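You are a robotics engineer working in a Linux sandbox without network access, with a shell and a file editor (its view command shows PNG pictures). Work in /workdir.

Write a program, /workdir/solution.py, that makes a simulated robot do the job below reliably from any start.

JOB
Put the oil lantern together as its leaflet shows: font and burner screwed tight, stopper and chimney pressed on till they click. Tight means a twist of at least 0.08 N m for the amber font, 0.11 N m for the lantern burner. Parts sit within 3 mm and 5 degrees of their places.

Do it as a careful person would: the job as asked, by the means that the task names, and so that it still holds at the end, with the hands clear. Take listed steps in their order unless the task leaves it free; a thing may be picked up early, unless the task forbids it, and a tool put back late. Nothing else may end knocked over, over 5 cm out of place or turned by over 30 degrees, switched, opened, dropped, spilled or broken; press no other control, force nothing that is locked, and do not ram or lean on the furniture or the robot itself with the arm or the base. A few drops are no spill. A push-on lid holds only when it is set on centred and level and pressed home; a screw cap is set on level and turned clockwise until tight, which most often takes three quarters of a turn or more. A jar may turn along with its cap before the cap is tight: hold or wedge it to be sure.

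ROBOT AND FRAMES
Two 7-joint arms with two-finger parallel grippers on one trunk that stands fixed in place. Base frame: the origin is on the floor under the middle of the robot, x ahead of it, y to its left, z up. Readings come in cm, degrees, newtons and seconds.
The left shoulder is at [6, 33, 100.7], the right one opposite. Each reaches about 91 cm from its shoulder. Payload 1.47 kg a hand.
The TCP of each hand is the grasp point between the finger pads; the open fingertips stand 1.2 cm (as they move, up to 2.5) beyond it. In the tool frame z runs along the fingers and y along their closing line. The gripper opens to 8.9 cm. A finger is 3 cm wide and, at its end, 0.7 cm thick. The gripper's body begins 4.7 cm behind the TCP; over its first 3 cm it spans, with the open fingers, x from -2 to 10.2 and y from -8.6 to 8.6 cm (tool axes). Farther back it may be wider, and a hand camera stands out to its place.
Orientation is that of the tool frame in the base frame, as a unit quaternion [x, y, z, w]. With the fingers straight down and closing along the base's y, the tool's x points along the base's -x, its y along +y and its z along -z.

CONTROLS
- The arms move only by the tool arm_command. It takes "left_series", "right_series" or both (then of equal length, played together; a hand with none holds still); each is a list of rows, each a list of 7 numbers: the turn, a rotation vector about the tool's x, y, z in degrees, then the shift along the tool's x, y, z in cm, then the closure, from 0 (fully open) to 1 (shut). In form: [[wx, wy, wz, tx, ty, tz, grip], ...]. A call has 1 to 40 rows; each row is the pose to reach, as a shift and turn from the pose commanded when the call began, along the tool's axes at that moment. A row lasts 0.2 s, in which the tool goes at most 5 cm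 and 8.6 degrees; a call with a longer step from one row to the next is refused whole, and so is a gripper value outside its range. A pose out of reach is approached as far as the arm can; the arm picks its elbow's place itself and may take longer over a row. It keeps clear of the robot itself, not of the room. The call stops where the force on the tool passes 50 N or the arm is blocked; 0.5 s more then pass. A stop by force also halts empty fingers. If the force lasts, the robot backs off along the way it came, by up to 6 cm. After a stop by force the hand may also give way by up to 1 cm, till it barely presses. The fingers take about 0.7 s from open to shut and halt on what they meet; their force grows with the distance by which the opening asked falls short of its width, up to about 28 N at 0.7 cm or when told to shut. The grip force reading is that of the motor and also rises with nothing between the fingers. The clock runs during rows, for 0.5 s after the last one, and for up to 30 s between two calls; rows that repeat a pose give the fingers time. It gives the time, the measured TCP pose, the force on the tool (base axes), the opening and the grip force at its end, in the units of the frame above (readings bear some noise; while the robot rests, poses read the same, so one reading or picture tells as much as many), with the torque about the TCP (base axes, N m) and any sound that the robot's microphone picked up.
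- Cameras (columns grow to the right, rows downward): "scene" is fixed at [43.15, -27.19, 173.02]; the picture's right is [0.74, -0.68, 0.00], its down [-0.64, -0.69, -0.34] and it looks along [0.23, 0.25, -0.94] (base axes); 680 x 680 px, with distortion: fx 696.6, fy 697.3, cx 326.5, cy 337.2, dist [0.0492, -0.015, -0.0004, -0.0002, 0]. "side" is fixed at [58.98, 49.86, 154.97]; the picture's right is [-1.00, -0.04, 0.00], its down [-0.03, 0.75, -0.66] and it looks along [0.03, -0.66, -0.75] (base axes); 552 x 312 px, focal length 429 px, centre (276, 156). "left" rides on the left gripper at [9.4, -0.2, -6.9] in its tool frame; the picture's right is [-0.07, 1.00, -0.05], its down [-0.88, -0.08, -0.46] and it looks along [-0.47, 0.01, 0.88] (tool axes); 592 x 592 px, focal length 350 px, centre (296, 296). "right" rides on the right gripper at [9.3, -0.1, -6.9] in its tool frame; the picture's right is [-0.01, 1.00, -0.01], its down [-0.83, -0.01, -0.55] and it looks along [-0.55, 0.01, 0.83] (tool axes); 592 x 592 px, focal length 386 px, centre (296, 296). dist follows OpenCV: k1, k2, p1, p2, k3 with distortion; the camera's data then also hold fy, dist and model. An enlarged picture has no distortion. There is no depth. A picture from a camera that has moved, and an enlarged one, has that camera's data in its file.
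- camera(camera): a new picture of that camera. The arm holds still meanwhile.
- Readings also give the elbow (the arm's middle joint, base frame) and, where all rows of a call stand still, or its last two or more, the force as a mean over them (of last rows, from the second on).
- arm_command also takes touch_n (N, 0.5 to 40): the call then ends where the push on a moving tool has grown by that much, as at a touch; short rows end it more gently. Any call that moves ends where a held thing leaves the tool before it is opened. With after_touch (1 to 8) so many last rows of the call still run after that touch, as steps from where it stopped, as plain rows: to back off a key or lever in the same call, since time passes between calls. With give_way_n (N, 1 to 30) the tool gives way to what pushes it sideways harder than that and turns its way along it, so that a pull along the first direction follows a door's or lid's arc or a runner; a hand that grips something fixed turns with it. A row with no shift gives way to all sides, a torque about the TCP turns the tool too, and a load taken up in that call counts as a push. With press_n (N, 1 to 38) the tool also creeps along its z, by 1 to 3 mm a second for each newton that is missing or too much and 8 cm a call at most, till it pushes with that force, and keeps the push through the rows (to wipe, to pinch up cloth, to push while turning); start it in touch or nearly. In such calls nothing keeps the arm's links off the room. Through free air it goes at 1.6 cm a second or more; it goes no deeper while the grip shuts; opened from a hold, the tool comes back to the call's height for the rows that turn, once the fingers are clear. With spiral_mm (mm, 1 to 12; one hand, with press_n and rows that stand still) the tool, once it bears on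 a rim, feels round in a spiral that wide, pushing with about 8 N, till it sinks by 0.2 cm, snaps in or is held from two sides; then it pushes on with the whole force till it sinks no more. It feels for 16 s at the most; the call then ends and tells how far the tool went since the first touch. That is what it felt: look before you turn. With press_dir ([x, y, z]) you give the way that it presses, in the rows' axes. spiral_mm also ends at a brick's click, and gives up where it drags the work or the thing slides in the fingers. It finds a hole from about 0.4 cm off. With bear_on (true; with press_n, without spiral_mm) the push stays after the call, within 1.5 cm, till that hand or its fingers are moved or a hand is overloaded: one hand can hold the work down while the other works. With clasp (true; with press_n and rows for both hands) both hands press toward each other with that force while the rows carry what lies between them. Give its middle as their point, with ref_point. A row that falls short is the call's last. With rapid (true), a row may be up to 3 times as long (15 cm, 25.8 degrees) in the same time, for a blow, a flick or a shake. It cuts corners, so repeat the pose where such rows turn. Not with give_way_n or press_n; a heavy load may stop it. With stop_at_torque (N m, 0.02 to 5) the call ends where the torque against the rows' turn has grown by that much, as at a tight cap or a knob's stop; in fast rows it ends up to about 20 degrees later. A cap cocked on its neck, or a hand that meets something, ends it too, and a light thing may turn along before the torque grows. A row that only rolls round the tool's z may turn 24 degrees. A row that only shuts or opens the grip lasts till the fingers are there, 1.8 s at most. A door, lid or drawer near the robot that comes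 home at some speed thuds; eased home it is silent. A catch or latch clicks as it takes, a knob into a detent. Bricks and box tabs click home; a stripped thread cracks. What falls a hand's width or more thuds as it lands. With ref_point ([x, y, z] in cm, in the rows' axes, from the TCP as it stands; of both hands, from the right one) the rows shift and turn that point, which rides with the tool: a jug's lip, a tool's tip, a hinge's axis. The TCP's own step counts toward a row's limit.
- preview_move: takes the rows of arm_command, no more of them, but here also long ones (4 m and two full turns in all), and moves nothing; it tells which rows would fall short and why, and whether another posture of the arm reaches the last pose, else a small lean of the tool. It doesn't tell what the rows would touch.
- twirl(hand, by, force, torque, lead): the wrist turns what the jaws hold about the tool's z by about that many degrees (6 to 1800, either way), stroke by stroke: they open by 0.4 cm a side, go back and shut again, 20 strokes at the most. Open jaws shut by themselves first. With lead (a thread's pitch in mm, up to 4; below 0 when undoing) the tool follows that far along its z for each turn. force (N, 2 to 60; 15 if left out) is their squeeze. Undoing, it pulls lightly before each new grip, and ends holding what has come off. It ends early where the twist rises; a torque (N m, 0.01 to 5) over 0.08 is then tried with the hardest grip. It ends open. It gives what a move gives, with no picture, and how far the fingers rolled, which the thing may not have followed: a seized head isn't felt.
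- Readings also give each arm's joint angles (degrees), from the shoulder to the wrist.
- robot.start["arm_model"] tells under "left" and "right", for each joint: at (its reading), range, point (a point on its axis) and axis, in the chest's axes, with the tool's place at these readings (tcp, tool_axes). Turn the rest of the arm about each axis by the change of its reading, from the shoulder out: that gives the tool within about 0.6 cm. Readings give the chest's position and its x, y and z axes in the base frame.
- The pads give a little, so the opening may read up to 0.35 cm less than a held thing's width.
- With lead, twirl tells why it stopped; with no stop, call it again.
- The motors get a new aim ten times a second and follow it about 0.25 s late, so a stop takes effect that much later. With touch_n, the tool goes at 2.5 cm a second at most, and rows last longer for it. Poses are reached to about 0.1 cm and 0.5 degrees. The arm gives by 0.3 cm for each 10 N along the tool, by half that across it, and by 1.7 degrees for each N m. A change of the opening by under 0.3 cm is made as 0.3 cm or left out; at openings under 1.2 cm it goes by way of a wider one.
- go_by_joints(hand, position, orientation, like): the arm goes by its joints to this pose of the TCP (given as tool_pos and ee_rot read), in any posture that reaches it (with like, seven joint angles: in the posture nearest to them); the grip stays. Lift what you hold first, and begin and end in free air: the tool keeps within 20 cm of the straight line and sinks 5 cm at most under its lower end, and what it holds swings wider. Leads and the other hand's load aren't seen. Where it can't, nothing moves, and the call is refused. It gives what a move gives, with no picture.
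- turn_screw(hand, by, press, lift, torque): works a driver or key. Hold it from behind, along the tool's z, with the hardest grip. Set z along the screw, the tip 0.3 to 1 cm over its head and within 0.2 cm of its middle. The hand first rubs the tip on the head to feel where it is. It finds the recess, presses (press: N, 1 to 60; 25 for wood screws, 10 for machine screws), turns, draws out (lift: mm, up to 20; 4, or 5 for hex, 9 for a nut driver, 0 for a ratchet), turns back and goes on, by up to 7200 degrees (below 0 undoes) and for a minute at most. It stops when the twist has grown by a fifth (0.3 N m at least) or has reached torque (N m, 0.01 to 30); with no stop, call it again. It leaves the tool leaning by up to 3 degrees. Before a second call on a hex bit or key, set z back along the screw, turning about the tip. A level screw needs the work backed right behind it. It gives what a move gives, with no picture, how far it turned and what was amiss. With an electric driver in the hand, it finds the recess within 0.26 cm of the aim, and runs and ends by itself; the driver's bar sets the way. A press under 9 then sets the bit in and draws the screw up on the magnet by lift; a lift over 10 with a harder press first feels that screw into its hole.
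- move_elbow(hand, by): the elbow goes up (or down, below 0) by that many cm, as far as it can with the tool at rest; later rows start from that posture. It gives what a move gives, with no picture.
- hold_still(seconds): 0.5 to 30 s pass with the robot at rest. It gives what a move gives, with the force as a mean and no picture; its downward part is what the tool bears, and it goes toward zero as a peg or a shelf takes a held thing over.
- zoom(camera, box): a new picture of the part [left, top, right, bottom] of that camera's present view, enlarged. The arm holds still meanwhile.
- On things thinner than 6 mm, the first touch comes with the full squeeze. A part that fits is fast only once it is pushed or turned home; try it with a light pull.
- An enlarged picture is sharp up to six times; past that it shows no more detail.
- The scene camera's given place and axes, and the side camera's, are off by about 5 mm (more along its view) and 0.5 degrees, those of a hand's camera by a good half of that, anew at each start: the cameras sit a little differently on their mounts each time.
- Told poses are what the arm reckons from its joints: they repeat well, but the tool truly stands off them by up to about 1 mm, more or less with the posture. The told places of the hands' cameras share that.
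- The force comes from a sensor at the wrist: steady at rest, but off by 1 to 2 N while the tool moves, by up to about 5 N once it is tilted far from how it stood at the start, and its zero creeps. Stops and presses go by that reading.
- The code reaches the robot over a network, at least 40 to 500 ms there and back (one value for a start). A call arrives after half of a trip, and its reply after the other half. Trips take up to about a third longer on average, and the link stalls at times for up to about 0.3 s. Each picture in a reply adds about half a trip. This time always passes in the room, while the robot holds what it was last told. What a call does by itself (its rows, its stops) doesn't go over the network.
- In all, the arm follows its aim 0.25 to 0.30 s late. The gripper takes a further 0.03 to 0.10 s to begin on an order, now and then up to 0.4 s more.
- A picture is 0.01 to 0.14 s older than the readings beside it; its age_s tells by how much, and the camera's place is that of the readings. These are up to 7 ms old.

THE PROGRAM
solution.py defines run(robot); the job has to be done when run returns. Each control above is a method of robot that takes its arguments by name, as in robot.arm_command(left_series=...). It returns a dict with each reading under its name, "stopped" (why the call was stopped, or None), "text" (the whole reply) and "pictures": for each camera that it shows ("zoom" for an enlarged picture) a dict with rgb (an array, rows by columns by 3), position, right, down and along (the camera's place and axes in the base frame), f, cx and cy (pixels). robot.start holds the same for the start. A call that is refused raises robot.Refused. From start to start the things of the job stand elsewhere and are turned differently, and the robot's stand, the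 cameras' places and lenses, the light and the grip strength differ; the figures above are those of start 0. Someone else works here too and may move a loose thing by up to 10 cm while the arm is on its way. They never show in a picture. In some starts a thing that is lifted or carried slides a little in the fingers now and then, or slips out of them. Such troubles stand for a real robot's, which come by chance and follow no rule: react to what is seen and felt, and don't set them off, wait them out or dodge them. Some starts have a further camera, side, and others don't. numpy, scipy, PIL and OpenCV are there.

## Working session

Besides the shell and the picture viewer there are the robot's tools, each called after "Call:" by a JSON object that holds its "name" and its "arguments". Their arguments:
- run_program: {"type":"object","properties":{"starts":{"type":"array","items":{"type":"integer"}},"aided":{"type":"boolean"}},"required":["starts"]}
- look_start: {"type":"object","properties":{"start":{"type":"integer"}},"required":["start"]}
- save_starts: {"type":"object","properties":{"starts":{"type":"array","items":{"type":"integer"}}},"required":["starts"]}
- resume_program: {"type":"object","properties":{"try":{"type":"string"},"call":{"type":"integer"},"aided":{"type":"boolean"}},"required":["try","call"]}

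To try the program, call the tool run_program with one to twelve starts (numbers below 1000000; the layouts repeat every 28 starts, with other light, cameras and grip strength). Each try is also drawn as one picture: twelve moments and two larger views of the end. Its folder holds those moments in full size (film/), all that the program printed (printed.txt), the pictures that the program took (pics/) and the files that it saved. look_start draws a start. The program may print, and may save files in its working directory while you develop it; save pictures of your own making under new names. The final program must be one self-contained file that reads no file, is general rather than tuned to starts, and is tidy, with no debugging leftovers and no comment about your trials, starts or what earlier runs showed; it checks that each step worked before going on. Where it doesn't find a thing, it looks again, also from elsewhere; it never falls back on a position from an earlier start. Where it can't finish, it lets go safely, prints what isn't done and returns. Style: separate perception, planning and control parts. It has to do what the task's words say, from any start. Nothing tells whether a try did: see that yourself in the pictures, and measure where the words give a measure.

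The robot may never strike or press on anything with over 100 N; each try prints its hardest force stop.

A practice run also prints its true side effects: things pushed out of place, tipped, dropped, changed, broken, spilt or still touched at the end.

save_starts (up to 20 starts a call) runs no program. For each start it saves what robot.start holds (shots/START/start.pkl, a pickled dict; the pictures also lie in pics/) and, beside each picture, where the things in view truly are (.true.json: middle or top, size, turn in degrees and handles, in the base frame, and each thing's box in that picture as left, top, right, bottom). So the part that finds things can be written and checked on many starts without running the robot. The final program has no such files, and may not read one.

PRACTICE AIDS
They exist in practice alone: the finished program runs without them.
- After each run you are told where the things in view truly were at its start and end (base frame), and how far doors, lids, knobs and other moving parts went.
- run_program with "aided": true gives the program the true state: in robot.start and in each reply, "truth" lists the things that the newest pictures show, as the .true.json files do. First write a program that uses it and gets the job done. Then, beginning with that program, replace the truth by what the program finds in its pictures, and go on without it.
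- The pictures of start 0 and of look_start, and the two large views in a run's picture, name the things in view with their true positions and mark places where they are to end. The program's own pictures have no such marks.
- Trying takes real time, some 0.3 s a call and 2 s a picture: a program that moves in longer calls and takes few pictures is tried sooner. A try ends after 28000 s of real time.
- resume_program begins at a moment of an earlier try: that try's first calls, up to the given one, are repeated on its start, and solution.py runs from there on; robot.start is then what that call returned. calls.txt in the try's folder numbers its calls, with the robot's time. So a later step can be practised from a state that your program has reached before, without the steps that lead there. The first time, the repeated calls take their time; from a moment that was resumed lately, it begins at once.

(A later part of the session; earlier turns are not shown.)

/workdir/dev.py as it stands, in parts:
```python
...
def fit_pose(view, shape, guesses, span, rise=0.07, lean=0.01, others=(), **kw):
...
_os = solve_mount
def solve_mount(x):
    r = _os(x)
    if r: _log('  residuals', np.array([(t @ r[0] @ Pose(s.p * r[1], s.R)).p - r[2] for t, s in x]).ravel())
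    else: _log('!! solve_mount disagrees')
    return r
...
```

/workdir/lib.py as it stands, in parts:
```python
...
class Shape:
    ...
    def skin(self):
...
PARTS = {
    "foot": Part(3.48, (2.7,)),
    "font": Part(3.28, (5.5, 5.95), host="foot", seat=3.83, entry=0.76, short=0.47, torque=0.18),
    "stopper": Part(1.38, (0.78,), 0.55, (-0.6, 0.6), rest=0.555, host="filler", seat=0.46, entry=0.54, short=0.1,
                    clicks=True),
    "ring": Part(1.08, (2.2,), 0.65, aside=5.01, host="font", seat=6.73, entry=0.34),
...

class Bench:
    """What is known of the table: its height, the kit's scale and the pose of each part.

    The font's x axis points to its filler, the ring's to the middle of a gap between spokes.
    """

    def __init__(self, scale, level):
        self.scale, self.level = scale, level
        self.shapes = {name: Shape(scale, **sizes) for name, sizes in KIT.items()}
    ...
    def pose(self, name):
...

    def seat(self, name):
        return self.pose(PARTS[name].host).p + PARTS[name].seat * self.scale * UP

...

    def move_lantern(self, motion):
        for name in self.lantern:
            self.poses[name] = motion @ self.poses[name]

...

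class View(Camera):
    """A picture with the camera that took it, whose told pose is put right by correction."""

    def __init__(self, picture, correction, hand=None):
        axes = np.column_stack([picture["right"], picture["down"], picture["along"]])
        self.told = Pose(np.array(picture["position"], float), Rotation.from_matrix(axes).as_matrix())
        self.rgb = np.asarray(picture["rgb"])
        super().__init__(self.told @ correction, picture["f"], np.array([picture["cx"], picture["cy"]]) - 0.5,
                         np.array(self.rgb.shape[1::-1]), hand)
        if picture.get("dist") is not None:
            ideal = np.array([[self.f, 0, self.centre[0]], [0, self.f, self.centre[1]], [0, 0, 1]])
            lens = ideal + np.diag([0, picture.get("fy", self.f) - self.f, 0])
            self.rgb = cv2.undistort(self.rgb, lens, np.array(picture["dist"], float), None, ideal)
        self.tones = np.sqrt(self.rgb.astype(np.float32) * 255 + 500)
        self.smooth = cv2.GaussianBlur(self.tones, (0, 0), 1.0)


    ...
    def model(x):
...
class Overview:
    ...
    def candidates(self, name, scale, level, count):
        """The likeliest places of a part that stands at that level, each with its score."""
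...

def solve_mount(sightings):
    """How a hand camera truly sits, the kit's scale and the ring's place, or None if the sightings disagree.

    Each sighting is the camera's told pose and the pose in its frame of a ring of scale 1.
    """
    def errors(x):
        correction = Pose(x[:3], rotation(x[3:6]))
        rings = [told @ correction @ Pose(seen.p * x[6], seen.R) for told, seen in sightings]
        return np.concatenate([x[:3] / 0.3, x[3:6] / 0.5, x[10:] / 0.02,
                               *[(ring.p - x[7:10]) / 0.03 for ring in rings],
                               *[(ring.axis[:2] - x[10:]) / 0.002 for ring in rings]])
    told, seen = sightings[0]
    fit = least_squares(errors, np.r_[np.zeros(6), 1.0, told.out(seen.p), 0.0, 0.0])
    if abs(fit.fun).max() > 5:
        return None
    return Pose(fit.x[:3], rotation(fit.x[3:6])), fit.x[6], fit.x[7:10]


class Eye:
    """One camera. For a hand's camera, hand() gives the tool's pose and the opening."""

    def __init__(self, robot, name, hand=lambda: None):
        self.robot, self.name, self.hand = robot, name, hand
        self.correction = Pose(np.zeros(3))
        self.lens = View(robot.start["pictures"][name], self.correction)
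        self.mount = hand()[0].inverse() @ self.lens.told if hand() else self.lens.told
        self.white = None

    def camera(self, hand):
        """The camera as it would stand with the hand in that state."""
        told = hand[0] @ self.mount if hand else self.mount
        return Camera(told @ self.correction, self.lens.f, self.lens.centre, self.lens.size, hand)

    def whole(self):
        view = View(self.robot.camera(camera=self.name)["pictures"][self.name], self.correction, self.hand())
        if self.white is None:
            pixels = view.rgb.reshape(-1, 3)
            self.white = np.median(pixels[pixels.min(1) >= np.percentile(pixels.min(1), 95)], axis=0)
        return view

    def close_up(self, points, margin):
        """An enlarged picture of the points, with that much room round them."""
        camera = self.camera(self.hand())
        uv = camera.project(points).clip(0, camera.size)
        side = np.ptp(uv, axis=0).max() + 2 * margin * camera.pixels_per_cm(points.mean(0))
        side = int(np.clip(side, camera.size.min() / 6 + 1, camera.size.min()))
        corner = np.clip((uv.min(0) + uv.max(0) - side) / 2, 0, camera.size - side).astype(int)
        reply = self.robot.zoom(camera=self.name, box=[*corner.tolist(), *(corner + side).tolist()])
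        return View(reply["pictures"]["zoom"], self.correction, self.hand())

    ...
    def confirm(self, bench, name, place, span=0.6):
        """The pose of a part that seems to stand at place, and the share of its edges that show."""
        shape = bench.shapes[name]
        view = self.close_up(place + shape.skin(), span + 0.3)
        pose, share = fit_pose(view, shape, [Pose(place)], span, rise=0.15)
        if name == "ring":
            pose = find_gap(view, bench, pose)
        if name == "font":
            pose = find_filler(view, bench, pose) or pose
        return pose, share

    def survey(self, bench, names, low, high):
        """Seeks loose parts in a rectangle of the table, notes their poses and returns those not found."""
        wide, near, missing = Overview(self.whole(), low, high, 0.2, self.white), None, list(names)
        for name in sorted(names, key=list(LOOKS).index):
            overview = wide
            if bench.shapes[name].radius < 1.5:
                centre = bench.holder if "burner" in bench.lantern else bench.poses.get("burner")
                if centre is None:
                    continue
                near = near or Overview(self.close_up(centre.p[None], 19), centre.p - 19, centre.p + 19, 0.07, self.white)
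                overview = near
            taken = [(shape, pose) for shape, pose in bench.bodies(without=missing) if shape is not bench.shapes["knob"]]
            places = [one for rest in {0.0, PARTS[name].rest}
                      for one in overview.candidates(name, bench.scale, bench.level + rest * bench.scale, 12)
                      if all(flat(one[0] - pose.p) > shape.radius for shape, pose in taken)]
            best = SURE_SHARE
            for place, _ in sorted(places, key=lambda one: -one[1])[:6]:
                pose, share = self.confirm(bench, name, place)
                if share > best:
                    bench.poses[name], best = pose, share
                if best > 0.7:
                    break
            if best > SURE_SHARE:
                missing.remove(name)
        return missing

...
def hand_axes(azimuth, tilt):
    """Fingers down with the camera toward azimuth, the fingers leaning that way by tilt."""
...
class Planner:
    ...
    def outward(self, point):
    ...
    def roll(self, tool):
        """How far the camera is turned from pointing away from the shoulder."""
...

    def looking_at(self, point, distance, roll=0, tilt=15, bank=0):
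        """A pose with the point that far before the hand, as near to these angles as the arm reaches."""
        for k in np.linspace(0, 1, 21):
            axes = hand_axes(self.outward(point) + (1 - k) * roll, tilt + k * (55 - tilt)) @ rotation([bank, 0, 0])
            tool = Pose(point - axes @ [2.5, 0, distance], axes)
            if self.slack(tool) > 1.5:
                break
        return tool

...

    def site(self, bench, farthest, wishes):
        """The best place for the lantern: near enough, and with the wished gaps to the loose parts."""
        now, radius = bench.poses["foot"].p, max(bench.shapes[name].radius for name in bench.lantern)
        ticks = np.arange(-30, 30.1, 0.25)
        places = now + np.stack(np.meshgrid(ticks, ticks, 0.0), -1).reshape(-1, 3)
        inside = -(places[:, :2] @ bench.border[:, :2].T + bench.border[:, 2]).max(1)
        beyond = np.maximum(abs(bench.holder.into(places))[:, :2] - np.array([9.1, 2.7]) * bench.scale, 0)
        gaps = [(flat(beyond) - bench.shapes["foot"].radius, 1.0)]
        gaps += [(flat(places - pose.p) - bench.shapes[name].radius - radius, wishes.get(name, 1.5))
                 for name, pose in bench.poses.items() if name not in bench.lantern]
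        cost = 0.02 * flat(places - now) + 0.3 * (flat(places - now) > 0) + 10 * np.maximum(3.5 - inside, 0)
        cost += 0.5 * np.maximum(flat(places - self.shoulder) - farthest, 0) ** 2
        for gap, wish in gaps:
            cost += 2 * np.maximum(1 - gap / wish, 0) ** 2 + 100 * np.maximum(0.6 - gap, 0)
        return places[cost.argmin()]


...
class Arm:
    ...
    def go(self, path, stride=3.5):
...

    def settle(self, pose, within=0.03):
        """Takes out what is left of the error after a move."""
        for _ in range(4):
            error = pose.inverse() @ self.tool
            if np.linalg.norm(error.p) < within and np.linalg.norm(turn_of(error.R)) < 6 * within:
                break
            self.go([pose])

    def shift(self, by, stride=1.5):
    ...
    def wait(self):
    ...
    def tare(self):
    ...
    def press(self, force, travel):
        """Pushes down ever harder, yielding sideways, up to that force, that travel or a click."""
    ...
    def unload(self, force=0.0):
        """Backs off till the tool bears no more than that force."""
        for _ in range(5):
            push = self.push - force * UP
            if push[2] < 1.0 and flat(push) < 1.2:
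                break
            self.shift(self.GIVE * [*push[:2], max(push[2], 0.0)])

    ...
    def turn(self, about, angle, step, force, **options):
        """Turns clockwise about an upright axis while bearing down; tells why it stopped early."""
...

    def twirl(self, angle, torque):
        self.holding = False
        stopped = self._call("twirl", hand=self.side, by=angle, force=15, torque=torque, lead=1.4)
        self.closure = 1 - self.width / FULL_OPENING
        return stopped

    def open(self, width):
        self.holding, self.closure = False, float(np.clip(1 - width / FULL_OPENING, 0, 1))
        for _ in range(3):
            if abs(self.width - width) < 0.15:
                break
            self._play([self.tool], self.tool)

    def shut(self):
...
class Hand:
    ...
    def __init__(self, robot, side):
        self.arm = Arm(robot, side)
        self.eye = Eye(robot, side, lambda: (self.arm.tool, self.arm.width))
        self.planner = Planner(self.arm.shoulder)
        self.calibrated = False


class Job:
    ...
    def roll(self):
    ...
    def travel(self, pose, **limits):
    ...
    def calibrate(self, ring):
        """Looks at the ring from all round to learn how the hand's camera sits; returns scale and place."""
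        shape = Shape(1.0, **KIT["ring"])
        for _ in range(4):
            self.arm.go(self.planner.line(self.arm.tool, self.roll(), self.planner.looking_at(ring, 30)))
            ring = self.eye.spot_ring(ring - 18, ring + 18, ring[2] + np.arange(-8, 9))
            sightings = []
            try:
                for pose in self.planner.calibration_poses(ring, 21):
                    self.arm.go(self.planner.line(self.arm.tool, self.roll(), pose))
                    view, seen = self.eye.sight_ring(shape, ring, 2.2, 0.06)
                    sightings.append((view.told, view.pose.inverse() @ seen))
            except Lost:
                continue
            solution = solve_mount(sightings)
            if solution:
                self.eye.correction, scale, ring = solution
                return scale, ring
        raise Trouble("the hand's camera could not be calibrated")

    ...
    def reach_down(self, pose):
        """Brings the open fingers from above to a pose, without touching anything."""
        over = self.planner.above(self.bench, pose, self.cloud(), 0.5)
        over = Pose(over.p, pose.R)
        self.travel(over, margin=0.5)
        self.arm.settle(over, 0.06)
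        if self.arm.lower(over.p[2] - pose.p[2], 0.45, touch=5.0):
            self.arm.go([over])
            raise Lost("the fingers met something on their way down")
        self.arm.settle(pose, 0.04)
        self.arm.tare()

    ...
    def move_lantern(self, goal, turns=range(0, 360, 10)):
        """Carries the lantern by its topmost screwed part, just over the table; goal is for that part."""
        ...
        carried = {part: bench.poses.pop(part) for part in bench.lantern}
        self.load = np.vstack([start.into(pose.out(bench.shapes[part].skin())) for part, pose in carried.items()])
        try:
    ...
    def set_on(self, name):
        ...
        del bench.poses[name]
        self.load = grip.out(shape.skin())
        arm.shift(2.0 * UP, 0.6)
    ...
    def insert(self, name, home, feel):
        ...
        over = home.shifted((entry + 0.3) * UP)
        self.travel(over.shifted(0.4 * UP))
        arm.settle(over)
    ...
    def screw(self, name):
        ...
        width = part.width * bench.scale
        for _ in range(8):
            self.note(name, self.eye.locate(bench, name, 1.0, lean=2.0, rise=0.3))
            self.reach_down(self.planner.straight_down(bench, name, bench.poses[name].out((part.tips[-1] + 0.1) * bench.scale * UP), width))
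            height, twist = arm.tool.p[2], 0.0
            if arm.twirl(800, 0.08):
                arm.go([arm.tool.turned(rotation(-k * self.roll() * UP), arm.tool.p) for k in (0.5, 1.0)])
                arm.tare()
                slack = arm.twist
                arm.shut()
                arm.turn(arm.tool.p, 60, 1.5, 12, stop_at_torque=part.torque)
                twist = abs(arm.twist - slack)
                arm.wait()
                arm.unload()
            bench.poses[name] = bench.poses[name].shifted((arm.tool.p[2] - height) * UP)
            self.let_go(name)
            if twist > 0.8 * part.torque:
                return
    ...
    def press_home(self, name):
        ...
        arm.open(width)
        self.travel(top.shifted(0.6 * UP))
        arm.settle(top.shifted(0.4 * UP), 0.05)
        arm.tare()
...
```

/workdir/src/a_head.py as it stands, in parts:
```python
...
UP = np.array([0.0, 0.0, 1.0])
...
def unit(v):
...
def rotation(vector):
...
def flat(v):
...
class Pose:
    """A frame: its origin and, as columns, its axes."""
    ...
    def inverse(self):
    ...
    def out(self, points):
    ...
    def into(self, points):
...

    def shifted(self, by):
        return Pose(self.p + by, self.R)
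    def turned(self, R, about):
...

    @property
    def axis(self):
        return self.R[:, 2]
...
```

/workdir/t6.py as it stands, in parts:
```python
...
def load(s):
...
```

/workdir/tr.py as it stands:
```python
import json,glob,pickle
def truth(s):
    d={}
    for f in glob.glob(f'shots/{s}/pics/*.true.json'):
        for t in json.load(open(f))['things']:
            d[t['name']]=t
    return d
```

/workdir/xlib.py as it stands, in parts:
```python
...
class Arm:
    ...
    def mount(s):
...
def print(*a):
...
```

```bash
cd /workdir && cat > t7.py <<'EOF'
from t6 import *
np.set_printoptions(precision=2,suppress=True,linewidth=220)
def axes(m,c,q):
    M=Pose(np.array(c,float)); out=[]
    for a,p,ax,qq in zip(m['at'],m['point'],m['axis'],q):
        out.append((M.out(p),M.R@ax)); M=M@Pose(np.zeros(3)).turned(rotation(np.array(ax)*(qq-a)),np.array(p))
    return out
def warp(A,d):
    M=Pose(np.zeros(3))
    for (p,a),e in zip(A,d): M=M@Pose(np.zeros(3)).turned(rotation(a*e),p)
    return M
for s in (0,1,2,3,4,19):
    o,T,side,m,c=load(s); S=[(Pose(a[1],a[2]),Pose(a[3],a[4]),axes(m[side],c,a[5])) for a in o]
    def rings(x):
        c=Pose(x[:3],rotation(x[3:6])); return [warp(A,x[10:])@t@c@Pose(s.p*x[6],s.R) for t,s,A in S]
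    def err(x):
        R=rings(x)
        return np.concatenate([x[:3]/.3,x[3:6]/.5,x[10:]/.1,*[(r.p-x[7:10])/.015 for r in R],*[(r.axis[:2])/.001 for r in R]])
    x=least_squares(err,np.r_[np.zeros(6),1,S[0][0].out(S[0][1].p),np.zeros(7)]).x; R=rings(x)
    print(s,'scale %.4f'%x[6],'mount',x[:6],'ring',x[7:10]-[*T['shade ring']['centre'][:2],T['shade ring']['foot_top_z'][0]],'dq',x[10:])
    print((np.array([r.p-x[7:10] for r in R])*10).T.round(1))
EOF
python3 t7.py
```

```text
0 scale 0.9969 mount [-0.02 -0.01  0.1  -0.35  0.08 -0.24] ring [-0.03  0.04  0.02] dq [-0.    0.17 -0.08  0.03  0.12  0.08 -0.01]
[[-0.1 -0.  -0.  -0.1  0.1  0.2 -0.2 -0.  -0.  -0.1  0.2  0.1 -0.1  0.2 -0.1]
 [ 0.  -0.1  0.   0.1 -0.  -0.1 -0.2  0.1  0.   0.2  0.  -0.1 -0.1 -0.1  0.2]
 [ 0.1  0.2 -0.  -0.  -0.3  0.1 -0.1  0.   0.2  0.1 -0.2 -0.1  0.  -0.  -0. ]]
1 scale 1.0290 mount [-0.25 -0.09  0.25 -0.04 -0.24  0.28] ring [ 0.05 -0.09  0.08] dq [-0.   -0.03 -0.03 -0.07 -0.04 -0.04  0.01]
[[-0.1  0.   0.1 -0.   0.  -0.1  0.   0.   0.   0.1  0.  -0.1 -0.1  0.1 -0. ]
 [-0.  -0.1 -0.1 -0.1  0.1  0.1  0.2  0.1 -0.  -0.1  0.2 -0.  -0.1 -0.2 -0. ]
 [ 0.1 -0.   0.   0.1 -0.1 -0.   0.   0.1  0.  -0.1  0.1 -0.1  0.1 -0.   0. ]]
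2 scale 1.0317 mount [ 0.19  0.15  0.25  0.1  -0.28 -0.14] ring [-0.04 -0.08  0.06] dq [ 0.    0.   -0.09  0.03  0.32 -0.07 -0.  ]
[[-0.  -0.1 -0.1  0.1 -0.2  0.1 -0.  -0.1  0.2 -0.   0.3  0.1  0.2 -0.3  0.1]
 [-0.1 -0.1  0.1 -0.   0.1 -0.   0.   0.   0.   0.   0.1 -0.  -0.1  0.  -0.1]
 [-0.1  0.1  0.1 -0.   0.1  0.1  0.1  0.2 -0.2 -0.2 -0.  -0.  -0.1  0.1  0. ]]
3 scale 0.9731 mount [ 0.33 -0.17 -0.22 -0.09  0.1   0.36] ring [0.04 0.04 0.05] dq [ 0.    0.01  0.02 -0.03 -0.03  0.03  0.02]
[[-0.   0.1  0.2  0.1  0.   0.3 -0.1 -0.  -0.2 -0.  -0.  -0.1 -0.   0.2 -0.2]
 [ 0.1  0.1 -0.   0.1  0.   0.1  0.1 -0.1  0.   0.1 -0.1 -0.1  0.  -0.1 -0. ]
 [ 0.   0.  -0.   0.   0.1 -0.2 -0.  -0.   0.1  0.1  0.1 -0.1  0.   0.  -0. ]]
4 scale 1.0081 mount [-0.02  0.07  0.88 -0.1  -0.18  0.14] ring [ 0.04 -0.08 -0.04] dq [ 0.    0.04  0.02 -0.02  0.01 -0.    0.01]
[[-0.1 -0.2  0.1 -0.   0.1 -0.2  0.1 -0.  -0.2  0.  -0.1  0.1 -0.1  0.3  0.2]
 [-0.   0.2  0.1 -0.  -0.2 -0.1  0.1 -0.   0.1 -0.   0.   0.  -0.3  0.1  0. ]
 [-0.   0.  -0.  -0.1 -0.2  0.1  0.1 -0.3  0.1 -0.1 -0.  -0.1  0.3 -0.   0.1]]
19 scale 1.0286 mount [-0.14  0.06 -0.03 -0.04 -0.01 -0.08] ring [ 0.07 -0.08 -0.02] dq [ 0.    0.02  0.05  0.01 -0.03 -0.09 -0.  ]
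[[-0.1 -0.2  0.1 -0.1  0.   0.   0.1 -0.1  0.  -0.   0.   0.1  0.   0.1  0. ]
 [ 0.3 -0.1  0.  -0.1 -0.1  0.  -0.2  0.   0.1 -0.1 -0.2 -0.1  0.   0.2  0. ]
 [-0.   0.1  0.1  0.1 -0.1  0.   0.2 -0.2 -0.1 -0.2  0.2  0.  -0.1  0.1 -0. ]]
```

```bash
cd /workdir && awk '/> screw/,/> check/' runs/016_start19/log.txt | grep -E 'twirl|turn|shut|wait|unload|TRUE' | cut -c1-260 | head -40; python3 - <<'EOF'
from tr import *
import numpy as np
names=set(); d=[]
for s in range(28):
    T=truth(s); names|=set(T)
    r=np.array(T['shade ring']['centre'][:2])
    o=[(round(float(np.linalg.norm(np.array(t['centre'][:2])-r)),0),n,t['size']) for n,t in T.items() if t['size'][2]>9 and 'chimney' not in n and 'leaflet' not in n]
    d.append(min(o) if o else None)
print(names); print(d)
EOF
```

```text
      TRUE lantern foot [70.9, -19.1, 75.5] tilt 0 z [73.2, 77.9]
      TRUE amber font [70.9, -19.1, 80.9] tilt 0 z [77.2, 84.5]
    #95 218.80 screw/twirl  [ 70.99 -19.17  86.03] F [-0.2  0.1  0.1] M 0.00 w 4.95 j7 -73 fingers rolled: 800.0 strokes: 6
    #108 264.10 screw/twirl  [ 70.85 -19.05  85.85] F [-0.4  0.1 -0.2] M 0.00 w 5.07 j7 -11 fingers rolled: 249.0 strokes: 4 stopped: the twist at the wrist rose to the torque asked for
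    #110 268.00 screw/shut 3 [ 70.84 -19.04  85.84] F [ 0.2  0.  -0. ] M -0.01 w 3.45 j7 0 
    #111 270.90 screw/turn 40 [ 70.87 -19.03  85.83] F [ 0.8  0.3 -0.3] M -0.10 w 3.45 j7 -7 stopped in row 8 (right hand): the torque grew by the amount asked; the commanded pose is now the measured one
    #112 272.10 screw/wait  [ 70.87 -19.03  85.83] F [ 0.7  0.1 -0.2] M -0.12 w 3.45 j7 -7 
    #122 297.10 screw/twirl  [ 70.79 -19.08  85.85] F [0.  0.2 0.1] M 0.00 w 5.19 j7 -1 fingers rolled: 0.0 strokes: 2 stopped: the twist at the wrist rose to the torque asked for
    #124 300.10 screw/shut 3 [ 70.79 -19.09  85.85] F [-0.2 -0.4  0.1] M -0.01 w 3.45 j7 0 
    #125 301.50 screw/turn 40 [ 70.81 -19.07  85.85] F [ 0.9 -0.5 -0.1] M -0.08 w 3.45 j7 -2 stopped in row 3 (right hand): the torque grew by the amount asked; the commanded pose is now the measured one
    #126 302.70 screw/wait  [ 70.81 -19.07  85.85] F [ 0.4 -0.5  0.1] M -0.09 w 3.45 j7 -2 
    #140 331.90 screw/twirl  [ 70.8  -19.24  85.83] F [-0.1 -0.1 -0.2] M 0.00 w 5.19 j7 -1 fingers rolled: 0.0 strokes: 2 stopped: the twist at the wrist rose to the torque asked for
    #142 334.60 screw/shut 3 [ 70.78 -19.15  85.85] F [ 0.   1.2 -0.2] M 0.02 w 3.39 j7 0 
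    #143 335.90 screw/turn 40 [ 70.82 -19.11  85.83] F [-0.5  1.4  0.5] M -0.11 w 3.39 j7 -1 stopped in row 3 (right hand): the torque grew by the amount asked; the commanded pose is now the measured one
    #144 337.10 screw/wait  [ 70.82 -19.11  85.83] F [0.5 0.7 0.1] M 0.01 w 3.39 j7 -2 
    #155 362.30 screw/twirl  [ 70.97 -19.08  85.88] F [-0.1 -0.3  0.1] M 0.00 w 5.16 j7 -2 fingers rolled: 0.0 strokes: 2 stopped: the twist at the wrist rose to the torque asked for
    #157 365.30 screw/shut 3 [ 70.97 -19.08  85.88] F [0.1 0.  0. ] M -0.01 w 3.36 j7 0 
    #158 367.20 screw/turn 40 [ 70.98 -19.05  85.87] F [-0.2  0.2  0.6] M -0.05 w 3.36 j7 -3 stopped in row 4 (right hand): the torque grew by the amount asked; the commanded pose is now the measured one
    #159 368.40 screw/wait  [ 70.98 -19.05  85.87] F [0.  0.2 0.5] M -0.07 w 3.36 j7 -3 
    #169 392.30 screw/twirl  [ 70.98 -19.06  85.9 ] F [-0.2  0.1 -0.3] M -0.01 w 5.13 j7 -1 fingers rolled: 0.0 strokes: 2 stopped: the twist at the wrist rose to the torque asked for
    #171 395.30 screw/shut 3 [ 70.97 -19.03  85.9 ] F [0.  0.3 0.1] M 0.00 w 3.33 j7 0 
    #172 397.20 screw/turn 40 [ 70.96 -19.01  85.9 ] F [ 0.7  0.1 -0.2] M -0.03 w 3.33 j7 -3 stopped in row 4 (right hand): the torque grew by the amount asked; the commanded pose is now the measured one
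    #173 398.30 screw/wait  [ 70.96 -19.01  85.9 ] F [0.2 0.4 0.1] M -0.04 w 3.33 j7 -3 
    #187 427.20 screw/twirl  [ 70.85 -19.03  85.85] F [-0.  -0.   0.4] M 0.00 w 4.95 j7 -1 fingers rolled: 0.0 strokes: 2 stopped: the twist at the wrist rose to the torque asked for
    #189 430.00 screw/shut 3 [ 70.86 -19.09  85.84] F [ 0.5 -0.8  0.1] M -0.02 w 3.21 j7 0 
    #190 431.30 screw/turn 40 [ 70.91 -19.01  85.82] F [ 0.2 -0.7  0.3] M -0.15 w 3.21 j7 -2 stopped in row 4 (right hand): the torque grew by the amount asked; the commanded pose is now the measured one
    #191 432.50 screw/wait  [ 70.91 -19.01  85.82] F [ 0.5  0.2 -0. ] M -0.12 w 3.21 j7 -2 
{'yellow peg light', 'burner holder', 'lantern leaflet', 'lantern burner', 'shade ring', 'opal shade', 'bulb holder', 'top star', 'amber font', 'blue peg light', 'filler stopper', 'flame spreader', 'round wick', 'glass chimney', 'lantern foot', 'red peg light', 'peg holder'}
[None, None, None, None, None, None, None, None, None, None, None, None, None, None, None, None, None, None, None, None, None, None, None, None, None, None, None, None]
```

```bash
cd /workdir && awk '/> insert stopper/,/> set_on ring/' runs/016_start19/log.txt | cut -c1-200 | head -50
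```

```text
> insert stopper [ 71.86 -15.54  85.75]
      TRUE filler stopper [71.6, -16.0, 84.4] tilt 0 z [83.6, 85.3]
    #210 468.10 insert/travel 8 [ 71.85 -15.56  87.02] F [-0.   0.4 -0.3] M 0.00 w 1.41 j7 48 
      TRUE filler stopper [71.6, -16.0, 84.1] tilt 1 z [83.2, 84.9]
    #211 469.40 insert/settle 3 [ 71.88 -15.59  86.62] F [ 0.   0.3 -0.4] M 0.00 w 1.41 j7 49 
    #212 470.70 insert/settle 3 [ 71.87 -15.51  86.62] F [ 0.   0.2 -0.8] M 0.00 w 1.41 j7 48 
    #213 472.00 insert/settle 3 [ 71.88 -15.55  86.6 ] F [-0.2  0.1 -0.7] M 0.00 w 1.41 j7 49 
    #214 473.30 insert/settle 3 [ 71.83 -15.54  86.59] F [ 0.   0.1 -0.7] M -0.01 w 1.41 j7 48 
      TRUE filler stopper [71.6, -15.9, 83.8] tilt 0 z [83.0, 84.6]
    #215 475.20 insert/lower 15 [ 71.87 -15.48  86.35] F [0.5 0.9 0.6] M -0.01 w 1.41 j7 48 stopped in row 6 (right hand): the force on the tool changed by as much as was asked; the commanded pose now
    #216 476.30 lower/wait  [ 71.83 -15.5   86.39] F [0.1 0.7 0.5] M -0.01 w 1.41 j7 48 
    #217 477.60 press/shift 3 [ 71.82 -15.45  86.41] F [0.2 0.8 2.5] M -0.01 w 1.41 j7 48 
    #218 478.90 press/shift 3 [ 71.84 -15.46  86.4 ] F [0.  1.4 3.4] M -0.01 w 1.41 j7 48 
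    #219 480.20 press/shift 3 [ 71.86 -15.44  86.36] F [0.  0.9 3.3] M -0.01 w 1.41 j7 48 
      TRUE filler stopper [71.6, -15.9, 83.5] tilt 0 z [82.7, 84.3]
    #220 481.50 press/shift 3 [ 71.85 -15.41  86.04] F [1.4 1.1 1.4] M 0.00 w 1.41 j7 48 
    #221 482.80 press/shift 3 [ 71.86 -15.41  86.04] F [0.4 0.6 1.9] M 0.00 w 1.41 j7 48 
    #222 484.10 press/shift 3 [ 71.87 -15.41  86.04] F [0.1 0.3 3. ] M 0.00 w 1.41 j7 48 
  INSERT stopper True left [0.01 0.13 0.19] F [0.09 0.32 3.01]
    #223 485.40 press/shift 3 [ 71.85 -15.41  86.04] F [0.8 0.4 4.4] M 0.00 w 1.41 j7 48 
    #224 486.60 press/shift 3 [ 71.9  -15.4   86.03] F [-0.8  0.   6. ] M -0.01 w 1.41 j7 48 
    #225 487.90 press/shift 3 [ 71.91 -15.39  86.05] F [-0.4  0.   8. ] M -0.01 w 1.41 j7 48 
    #226 489.30 press/shift 3 [ 71.92 -15.37  86.04] F [-1.2 -0.1  9.3] M -0.01 w 1.41 j7 48 
    #227 490.60 press/shift 3 [ 71.92 -15.37  86.04] F [-2.  -0.5 10.7] M -0.01 w 1.41 j7 48 
    #228 491.80 press/shift 3 [ 71.91 -15.37  86.04] F [-0.7 -0.3 11.3] M -0.01 w 1.41 j7 48 
    #229 493.10 press/shift 3 [ 71.91 -15.37  86.03] F [-1.3 -0.5 12.5] M -0.01 w 1.41 j7 48 
    #230 494.40 unload/shift 3 [ 71.89 -15.4   86.04] F [0.6 0.8 8.8] M 0.00 w 1.41 j7 48 
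    #231 495.70 unload/shift 3 [ 71.84 -15.42  86.02] F [1.  0.3 6.6] M 0.00 w 1.41 j7 48 
    #232 497.00 unload/shift 3 [ 71.83 -15.41  86.02] F [1.3 0.5 4.4] M 0.00 w 1.41 j7 48 
    #233 498.30 unload/shift 3 [ 71.83 -15.41  86.02] F [1.2 0.4 4.5] M 0.00 w 1.41 j7 48 
    #234 499.60 unload/shift 3 [ 71.83 -15.42  86.03] F [2.1 0.6 3.1] M 0.01 w 1.41 j7 48 
    #235 500.60 let_go/open 1 [ 71.85 -15.43  85.82] F [0.4 0.2 0.6] M -0.01 w 2.49 j7 48 
    #236 502.90 let_go/shift 8 [ 71.85 -15.43  88.47] F [-0.   0.3 -0.1] M -0.01 w 2.49 j7 49 
> press_home stopper
  fit[41] locate stopper share 0.86 [ 71.67 -15.92  82.8 ] d [ 0.02 -0.01  0.01] lean 0.41
    #238 504.50 press_home/open 1 [ 71.85 -15.44  88.45] F [-0.1  0.3 -0. ] M -0.01 w 0.00 j7 49 
    #239 508.00 press_home/travel 14 [ 72.25 -15.78  87.41] F [ 0.2  0.2 -0.1] M 0.00 w 0.00 j7 -4 
    #240 509.30 press_home/settle 3 [ 72.24 -15.89  87.22] F [0.  0.2 0.4] M 0.00 w 0.00 j7 -5 
    #241 510.60 press_home/settle 3 [ 72.24 -15.77  87.24] F [-0.1  0.  -0. ] M 0.00 w 0.00 j7 -5 
    #242 511.80 press_home/settle 3 [ 72.27 -15.88  87.22] F [0.1 0.1 0.2] M 0.00 w 0.00 j7 -5 
    #243 513.10 press_home/settle 3 [ 72.25 -15.77  87.22] F [ 0.2 -0.1  0.4] M 0.00 w 0.00 j7 -5 
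    #244 515.70 press_home/lower 12 [ 72.28 -15.78  86.75] F [-0.5  0.3  0.5] M 0.00 w 0.00 j7 -5 stopped in row 10 (right hand): the force on the tool changed by as much as was asked; the commanded p
    #245 517.10 lower/wait  [ 72.28 -15.78  86.75] F [-0.4  0.1  0.5] M 0.00 w 0.00 j7 -5 
    #246 518.40 press/shift 3 [ 72.32 -15.77  86.74] F [-0.7  0.   2.5] M 0.00 w 0.00 j7 -5 
    #247 519.60 press/shift 3 [ 72.33 -15.76  86.74] F [-0.6 -0.1  4.3] M 0.00 w 0.00 j7 -5 
    #248 520.90 press/shift 3 [ 72.32 -15.76  86.74] F [-0.2 -0.1  5.2] M 0.00 w 0.00 j7 -5 
    #249 522.20 press/shift 3 [ 72.32 -15.76  86.73] F [-1.2 -0.4  7.5] M 0.00 w 0.00 j7 -5 
    #250 523.40 press/shift 3 [ 72.33 -15.76  86.73] F [-1.7 -0.6  8.8] M 0.01 w 0.00 j7 -5 
    #251 524.80 press/shift 3 [ 72.32 -15.78  86.72] F [-3.  -0.9 11.3] M 0.01 w 0.00 j7 -5 
    #252 526.10 press/shift 3 [ 72.3  -15.78  86.72] F [-2.  -0.8 11.9] M 0.00 w 0.00 j7 -5 
```

```bash
cd /workdir
python3 - <<'EOF'
import re
def sub(f,a,b,n=1):
    s=open(f).read(); assert s.count(a)>=1,(f,a); open(f,'w').write(s.replace(a,b) if n==0 else s.replace(a,b,n))
def between(f,a,b,new):
    s=open(f).read(); i=s.index(a); j=s.index(b,i) if b else len(s); open(f,'w').write(s[:i]+new+s[j:])
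open('ed.py','w').write('''def sub(f,a,b,n=1):
    f=path(f); s=open(f).read(); assert s.count(a)>=1,(f,a); assert n==0 or s.count(a)==1,("many",f,a); open(f,'w').write(s.replace(a,b))
def between(f,a,b,new):
    f=path(f); s=open(f).read(); i=s.index(a); j=s.index(b,i+1) if b else len(s); open(f,'w').write(s[:i]+new+s[j:])
def path(f):
    import glob
    return glob.glob('src/'+f+'_*.py')[0] if len(f)==1 else f
''')
EOF
python3 - <<'EOF'
from ed import *
sub('b','''class Bench:''','''def joint_axes(chest, model, angles):
    """A point on the axis of each joint, and its direction."""
    link, axes = chest, []
    for angle, at, point, axis in zip(angles, model["at"], np.array(model["point"]), np.array(model["axis"])):
        axes.append((link.out(point), link.R @ axis))
        link = link @ Pose(np.zeros(3)).turned(rotation((angle - at) * axis), point)
    return np.array(axes)


def misreading(axes, offsets):
    """What takes the hand from its told pose to its true one, if the joints read wrong by small offsets."""
    turns = axes[:, 1] * offsets[:, None]
    return Pose(np.cross(axes[:, 0], np.radians(turns)).sum(0), rotation(turns.sum(0)))


class Bench:''')
between('c','class View(Camera):','        if picture.get("dist")','''class View(Camera):
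    """A picture with the camera that took it; error is the arm's misreading, correction that of the mount."""

    def __init__(self, picture, correction, hand=None, error=Pose(np.zeros(3))):
        axes = np.column_stack([picture["right"], picture["down"], picture["along"]])
        self.told = Pose(np.array(picture["position"], float), Rotation.from_matrix(axes).as_matrix())
        self.rgb = np.asarray(picture["rgb"])
        super().__init__(error @ self.told @ correction, picture["f"], np.array([picture["cx"], picture["cy"]]) - 0.5,
                         np.array(self.rgb.shape[1::-1]), hand)
''')
between('e','def solve_mount','    def camera(self','''def solve_mount(sightings):
    """How a hand camera truly sits, the joints' offsets, the kit's scale and the ring's place.

    Each sighting holds the joints' axes, the camera's told pose and the pose in its frame of a
    level ring of scale 1. The answer is None if they disagree.
    """
    def errors(x):
        correction = Pose(x[:3], rotation(x[3:6]))
        rings = [misreading(axes, x[6:13]) @ told @ correction @ Pose(seen.p * x[13], seen.R)
                 for axes, told, seen in sightings]
        return np.concatenate([x[:3] / 0.4, x[3:6] / 0.5, x[6:13] / 0.15,
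                               *[(ring.p - x[14:]) / 0.02 for ring in rings], *[ring.axis[:2] / 0.0015 for ring in rings]])
    _, told, seen = sightings[0]
    fit = least_squares(errors, np.r_[np.zeros(13), 1.0, told.out(seen.p)], loss="soft_l1", f_scale=2.0)
    if abs(fit.fun).max() > 6:
        return None
    return Pose(fit.x[:3], rotation(fit.x[3:6])), fit.x[6:13], fit.x[13], fit.x[14:]


class Eye:
    """One camera, with the arm that it rides on, if any."""

    def __init__(self, robot, name, arm=None):
        self.robot, self.name, self.arm = robot, name, arm
        self.correction = Pose(np.zeros(3))
        self.lens = View(robot.start["pictures"][name], self.correction)
        self.mount = arm.tool.inverse() @ self.lens.told if arm else self.lens.told
        self.white = None

    def hand(self):
        return (self.arm.tool, self.arm.width) if self.arm else None

    def view(self, picture):
        return View(picture, self.correction, self.hand(), self.arm.error if self.arm else Pose(np.zeros(3)))

''')
sub('e','view = View(self.robot.camera(camera=self.name)["pictures"][self.name], self.correction, self.hand())','view = self.view(self.robot.camera(camera=self.name)["pictures"][self.name])')
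sub('e','return View(reply["pictures"]["zoom"], self.correction, self.hand())','return self.view(reply["pictures"]["zoom"])')
sub('e','''            places = [one for rest in {0.0, PARTS[name].rest}
                      for one in overview.candidates(name, bench.scale, bench.level + rest * bench.scale, 12)
                      if all(flat(one[0] - pose.p) > shape.radius for shape, pose in taken)]''',
'''            places = [(place, score) for level in {bench.level, bench.level + PARTS[name].rest * bench.scale}
                      for place, score in overview.candidates(name, bench.scale, level, 12)
                      if level == bench.ground(name, place) and all(flat(place - pose.p) > shape.radius for shape, pose in taken)]''')
sub('e','''        pose, share = fit_pose(view, shape, [Pose(place)], span, rise=0.15)
''','''        pose, share = fit_pose(view, shape, [Pose(place)], span)
        pose.p[2] = place[2]
''')
sub('b','''    def seat(self, name):''','''    def off_holder(self, places):
        """How far places lie from the holder."""
        return flat(np.maximum(abs(self.holder.into(places)) - np.array([9.1, 2.7, 0]) * self.scale, 0))

    def ground(self, name, place):
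        """The height of a loose part that stands at place."""
        held = self.holder is None or self.off_holder(place) < 0.3
        return self.level + PARTS[name].rest * self.scale * held

    def seat(self, name):''')
sub('f','''        beyond = np.maximum(abs(bench.holder.into(places))[:, :2] - np.array([9.1, 2.7]) * bench.scale, 0)
        gaps = [(flat(beyond) - bench.shapes["foot"].radius, 1.0)]''','''        gaps = [(bench.off_holder(places) - bench.shapes["foot"].radius, 1.0)]''')
between('f','    def looking_at','    def site','''    def looking_at(self, point, distance, tilt=12, bank=0, roll=0, aside=(2.5, 0)):
        """A pose with the point that far before the hand, as near to these angles as the arm reaches."""
        for k in np.linspace(0, 1, 21):
            axes = hand_axes(self.outward(point), tilt + k * (55 - tilt)) @ rotation([bank, 0, 0]) @ rotation(roll * UP)
            tool = Pose(point - axes @ [*aside, distance], axes)
            if self.slack(tool) > 1.5:
                break
        return tool

    def calibration_poses(self, point):
        views = [(19, 12, 0, 0, (0, 10)), (19, 12, 0, 0, (0, -10)), (23, 15, 28), (23, 15, -28), (25, 42),
                 (20, -8), (20, 12, 0, -110), (30, 12), (20, 12, 0, 110), (18, 12)]
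        return [self.looking_at(point, *view) for view in views]

''')
between('g','    GIVE =','    @property\n    def width','''    GIVE = np.array([0.025, 0.025, 0.065])

    def __init__(self, robot, side):
        self.robot, self.side = robot, side
        self.reply = robot.start
        self.model = robot.start["arm_model"][side]
        self.chest = Pose(np.array(robot.start["chest position"]), np.transpose(robot.start["chest axes"]))
        self.offsets = np.zeros(7)
        self.shoulder = self.axes[0, 0]
        self.roll_sign = -np.sign(self.axes[-1, 1] @ self.tool.axis)
        self.closure = 0.0
        self.holding = False
        self.clicks = 0
        self.zero = self.force

    def _reading(self, name):
        return np.array(self.reply[f"{self.side}_{name}"], float)

    @property
    def axes(self):
        return joint_axes(self.chest, self.model, self._reading("joint angles"))

    @property
    def error(self):
        return misreading(self.axes, self.offsets)

    @property
    def tool(self):
        return self.error @ Pose(self._reading("tool_pos"), Rotation.from_quat(self._reading("ee_rot")).as_matrix())

''')
between('g','    def settle','    def shift','''    def settle(self, pose):
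        """Takes out what the sticking joints leave of the sideways error."""
        for _ in range(4):
            error = self.tool.p - pose.p
            if flat(error) < 0.04:
                break
            self.go([pose.shifted([0.15, 0.15, 0.3]), pose.shifted(0.03 * unit(error))], 0.5)

''')
sub('g','''        for _ in range(5):
            push = self.push - force * UP
            if push[2] < 1.0 and flat(push) < 1.2:
                break
            self.shift(self.GIVE * [*push[:2], max(push[2], 0.0)])''','''        for _ in range(8):
            push = self.push - force * UP
            if push[2] < 1.0 and flat(push) < 1.2:
                break
            self.shift(self.GIVE * [*push[:2], np.clip(0.8 * push[2], 0, 12)])''')
sub('g','''    def twirl(self''','''    def tighten(self, torque, force, most=70):
        """Turns clockwise by steps while bearing down, and tells whether the twist came to torque."""
        slack, turned = self.twist, 0.0
        self.press(force, 0.3)
        while slack - self.twist < torque and turned < most:
            step = 1.0 + turned / 8
            self.go([self.tool.turned(rotation(-step * UP), self.tool.p)])
            turned += step
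        return slack - self.twist >= torque

    def twirl(self''')
sub('g','if abs(self.width - width) < 0.15:','if abs(self.width - width) < 0.2:')
sub('h','Eye(robot, side, lambda: (self.arm.tool, self.arm.width))','Eye(robot, side, self.arm)')
sub('h','calibration_poses(ring, 21)','calibration_poses(ring)')
sub('h','sightings.append((view.told,','sightings.append((self.arm.axes, view.told,')
sub('h','self.eye.correction, scale, ring = solution','self.eye.correction, self.arm.offsets, scale, ring = solution')
sub('h','self.arm.settle(over, 0.06)','self.arm.settle(over)')
sub('h','        self.arm.settle(pose, 0.04)\n','')
sub('h','''        self.travel(top.shifted(0.6 * UP))
        arm.settle(top.shifted(0.4 * UP), 0.05)''','''        self.travel(top.shifted(0.4 * UP))
        arm.settle(top.shifted(0.4 * UP))''')
sub('h','self.travel(over.shifted(0.4 * UP))','self.travel(over)')
sub('h','''            height, twist = arm.tool.p[2], 0.0
            if arm.twirl(800, 0.08):
                arm.go([arm.tool.turned(rotation(-k * self.roll() * UP), arm.tool.p) for k in (0.5, 1.0)])
                arm.tare()
                slack = arm.twist
                arm.shut()
                arm.turn(arm.tool.p, 60, 1.5, 12, stop_at_torque=part.torque)
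                twist = abs(arm.twist - slack)
                arm.wait()
                arm.unload()''','''            height, tight = arm.tool.p[2], False
            if arm.twirl(800, 0.08):
                arm.go([arm.tool.turned(rotation(-k * self.roll() * UP), arm.tool.p) for k in (0.5, 1.0)])
                arm.tare()
                arm.shut()
                tight = arm.tighten(part.torque, 12)
                arm.unload()''')
sub('h','if twist > 0.8 * part.torque:','if tight:')
sub('b','''    def move_lantern(self, motion):''','''    def skin(self, name):
        """Points on the outside of a part, in its own frame."""
        return np.vstack([self.shapes[piece].skin() for piece in ([name, "hub"] if name == "ring" else [name])])

    def move_lantern(self, motion):''')
sub('h','bench.shapes[part].skin()','bench.skin(part)')
sub('h','grip.out(shape.skin())','grip.out(bench.skin(name))',0)
sub('b','entry=0.54, short=0.1,','entry=0.54, short=0.2,')
sub('dev.py',"np.array([(t @ r[0] @ Pose(s.p * r[1], s.R)).p - r[2] for t, s in x]).ravel())","np.array([np.linalg.norm((misreading(a, r[1]) @ t @ r[0] @ Pose(s.p * r[2], s.R)).p - r[3]) for a, t, s in x]), 'dq', r[1])")
EOF
./build
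```

```text
(no output)
```

Call:
{"name": "run_program", "arguments": {"starts": [0,19], "aided": true}}

```text
start 0: the program ran to its end; ended at 747 s after 359 calls; force stops 0; side effects: none; picture: runs/019_start0/film.png
truly, at the start (base frame, cm): lantern foot middle [73.2, -10.7, 76.0], turned -137.0 degrees; shade ring middle [56.2, -11.7, 75.6], turned -106.0 degrees; round wick middle [59.4, 1.4, 75.9], turned -154.0 degrees; flame spreader middle [62.4, -1.5, 75.4], turned 145.0 degrees; opal shade middle [71.5, -25.7, 77.9], turned -116.0 degrees; amber font middle [79.2, 3.9, 77.3], turned 104.0 degrees; filler stopper middle [56.8, 11.8, 75.0], turned -60.0 degrees; lantern burner middle [58.5, 6.8, 76.8], turned -67.0 degrees; glass chimney middle [58.5, -28.6, 80.2], turned -174.0 degrees; burner holder middle [59.6, 5.1, 74.3], turned -67.0 degrees; red peg light middle [58.6, 23.8, 75.7], turned -169.0 degrees; yellow peg light middle [58.0, 26.9, 75.7], turned -169.0 degrees; blue peg light middle [62.1, 24.4, 75.7], turned -169.0 degrees; red peg light middle [57.5, 30.0, 75.7], turned -169.0 degrees; red peg light middle [61.5, 27.6, 75.7], turned -169.0 degrees; blue peg light middle [56.9, 33.2, 75.7], turned -169.0 degrees
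truly, at the end (base frame, cm): lantern foot middle [68.2, -12.7, 76.0], turned -92.0 degrees; shade ring middle [56.2, -11.7, 75.6], turned -106.0 degrees; round wick middle [59.4, 1.4, 75.9], turned -154.0 degrees; flame spreader middle [62.4, -1.5, 75.4], turned 145.0 degrees; opal shade middle [71.5, -25.7, 77.9], turned -116.0 degrees; amber font middle [68.2, -12.7, 81.1], turned 145.0 degrees; filler stopper middle [56.8, 11.8, 75.0], turned -60.0 degrees; lantern burner middle [58.5, 6.8, 76.8], turned -67.0 degrees; glass chimney middle [58.5, -28.6, 80.2], turned -174.0 degrees; yellow peg light middle [56.3, 36.3, 75.7], turned -169.0 degrees; blue peg light middle [56.9, 33.2, 75.7], turned -169.0 degrees
Not done: the font does not get tight

start 19: the program ran to its end; ended at 800 s after 367 calls; force stops 0; side effects: none; picture: runs/019_start19/film.png
truly, at the start (base frame, cm): lantern foot middle [75.9, -15.7, 75.5], turned -116.0 degrees; shade ring middle [61.6, -11.8, 75.1], turned -102.0 degrees; round wick middle [63.3, 5.6, 75.4], turned -100.0 degrees; flame spreader middle [64.8, 2.9, 74.9], turned -88.0 degrees; opal shade middle [68.6, -31.5, 77.5], turned -90.0 degrees; amber font middle [75.3, 3.1, 76.8], turned 177.0 degrees; filler stopper middle [55.1, 14.1, 74.5], turned 32.0 degrees; lantern burner middle [58.4, 9.7, 76.3], turned -49.0 degrees; glass chimney middle [56.6, -25.9, 79.9], turned 175.0 degrees; burner holder middle [60.0, 8.5, 73.7], turned -49.0 degrees; red peg light middle [62.5, 17.7, 75.3], turned -174.0 degrees; yellow peg light middle [62.1, 21.0, 75.3], turned -174.0 degrees; red peg light middle [61.8, 24.4, 75.3], turned -174.0 degrees; blue peg light middle [66.2, 18.1, 75.3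], turned -174.0 degrees
truly, at the end (base frame, cm): lantern foot middle [70.1, -18.7, 75.5], turned -85.0 degrees; shade ring middle [61.6, -11.8, 75.1], turned -102.0 degrees; round wick middle [63.3, 5.6, 75.4], turned -100.0 degrees; flame spreader middle [64.8, 2.9, 74.9], turned -88.0 degrees; opal shade middle [68.6, -31.5, 77.5], turned -90.0 degrees; amber font middle [70.1, -18.7, 80.8], turned 145.0 degrees; filler stopper middle [55.1, 14.1, 74.5], turned 32.0 degrees; lantern burner middle [58.4, 9.7, 76.3], turned -49.0 degrees; glass chimney middle [56.6, -25.9, 79.9], turned 175.0 degrees
Not done: the font does not get tight
```

```bash
cd /workdir; cat > sm <<'EOF'
#!/bin/bash
# summary of the logs of run N
for d in /workdir/runs/$1_*; do echo "== $(basename $d)"; grep -E "${2:-CAL|residuals|HELD|INSERT|!!|END|plan }" $d/log.txt | uniq | cut -c1-170; done
EOF
chmod +x sm; ls runs | tail -2; ./sm $(ls runs | tail -1 | cut -c1-3)
```

```text
019_start0
019_start19
== 019_start0
  residuals [0.01 0.02 0.03 0.01 0.01 0.03 0.03 0.02 0.01 0.01] dq [ 0.    0.16 -0.01  0.04  0.13  0.07 -0.02]
  CAL right 0.9950 [ 56.14 -11.61  73.75] [-0.   -0.02  0.13] [-0.36  0.07 -0.22]
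  plan foot cost 2.78 tilt 0 roll 1 1 slack 1.64 6.38 sweep 0
  plan foot cost 3.11 tilt 0 roll 1 1 slack 1.57 6.38 sweep 0
  plan font cost 35.34 tilt 30 roll 6 82 slack 2.36 6.51 sweep 160
  plan font cost 35.41 tilt 30 roll 7 82 slack 2.28 6.51 sweep 160
  HELD font [0.06 0.05 0.01] [-0.35  0.21 -0.2 ]
  INSERT font True left [ 0.   -0.02  0.06] F [-1.5  -1.51 -0.08]
!! screw Trouble the font does not get tight
END done [] cpu 16.74
== 019_start19
  residuals [0.01 0.01 0.03 0.02 0.02 0.03 0.02 0.02 0.02 0.01] dq [-0.    0.03  0.03 -0.   -0.01 -0.08 -0.01]
  CAL right 1.0291 [ 61.66 -11.89  73.21] [-0.15  0.11 -0.07] [-0.    0.03 -0.13]
  plan foot cost 5.34 tilt 5 roll -3 -1 slack 2.49 8.20 sweep 0
  plan foot cost 5.34 tilt 5 roll -3 -1 slack 2.58 8.20 sweep 0
  plan font cost 24.95 tilt 20 roll 0 78 slack 2.51 6.62 sweep 160
  plan font cost 24.94 tilt 20 roll 0 78 slack 2.50 6.62 sweep 160
  HELD font [ 0.02 -0.06  0.03] [-0.18  0.25 -0.06]
  INSERT font True left [-0.02 -0.07  0.06] F [ 0.46 -1.52  0.19]
!! screw Trouble the font does not get tight
END done [] cpu 16.23
```

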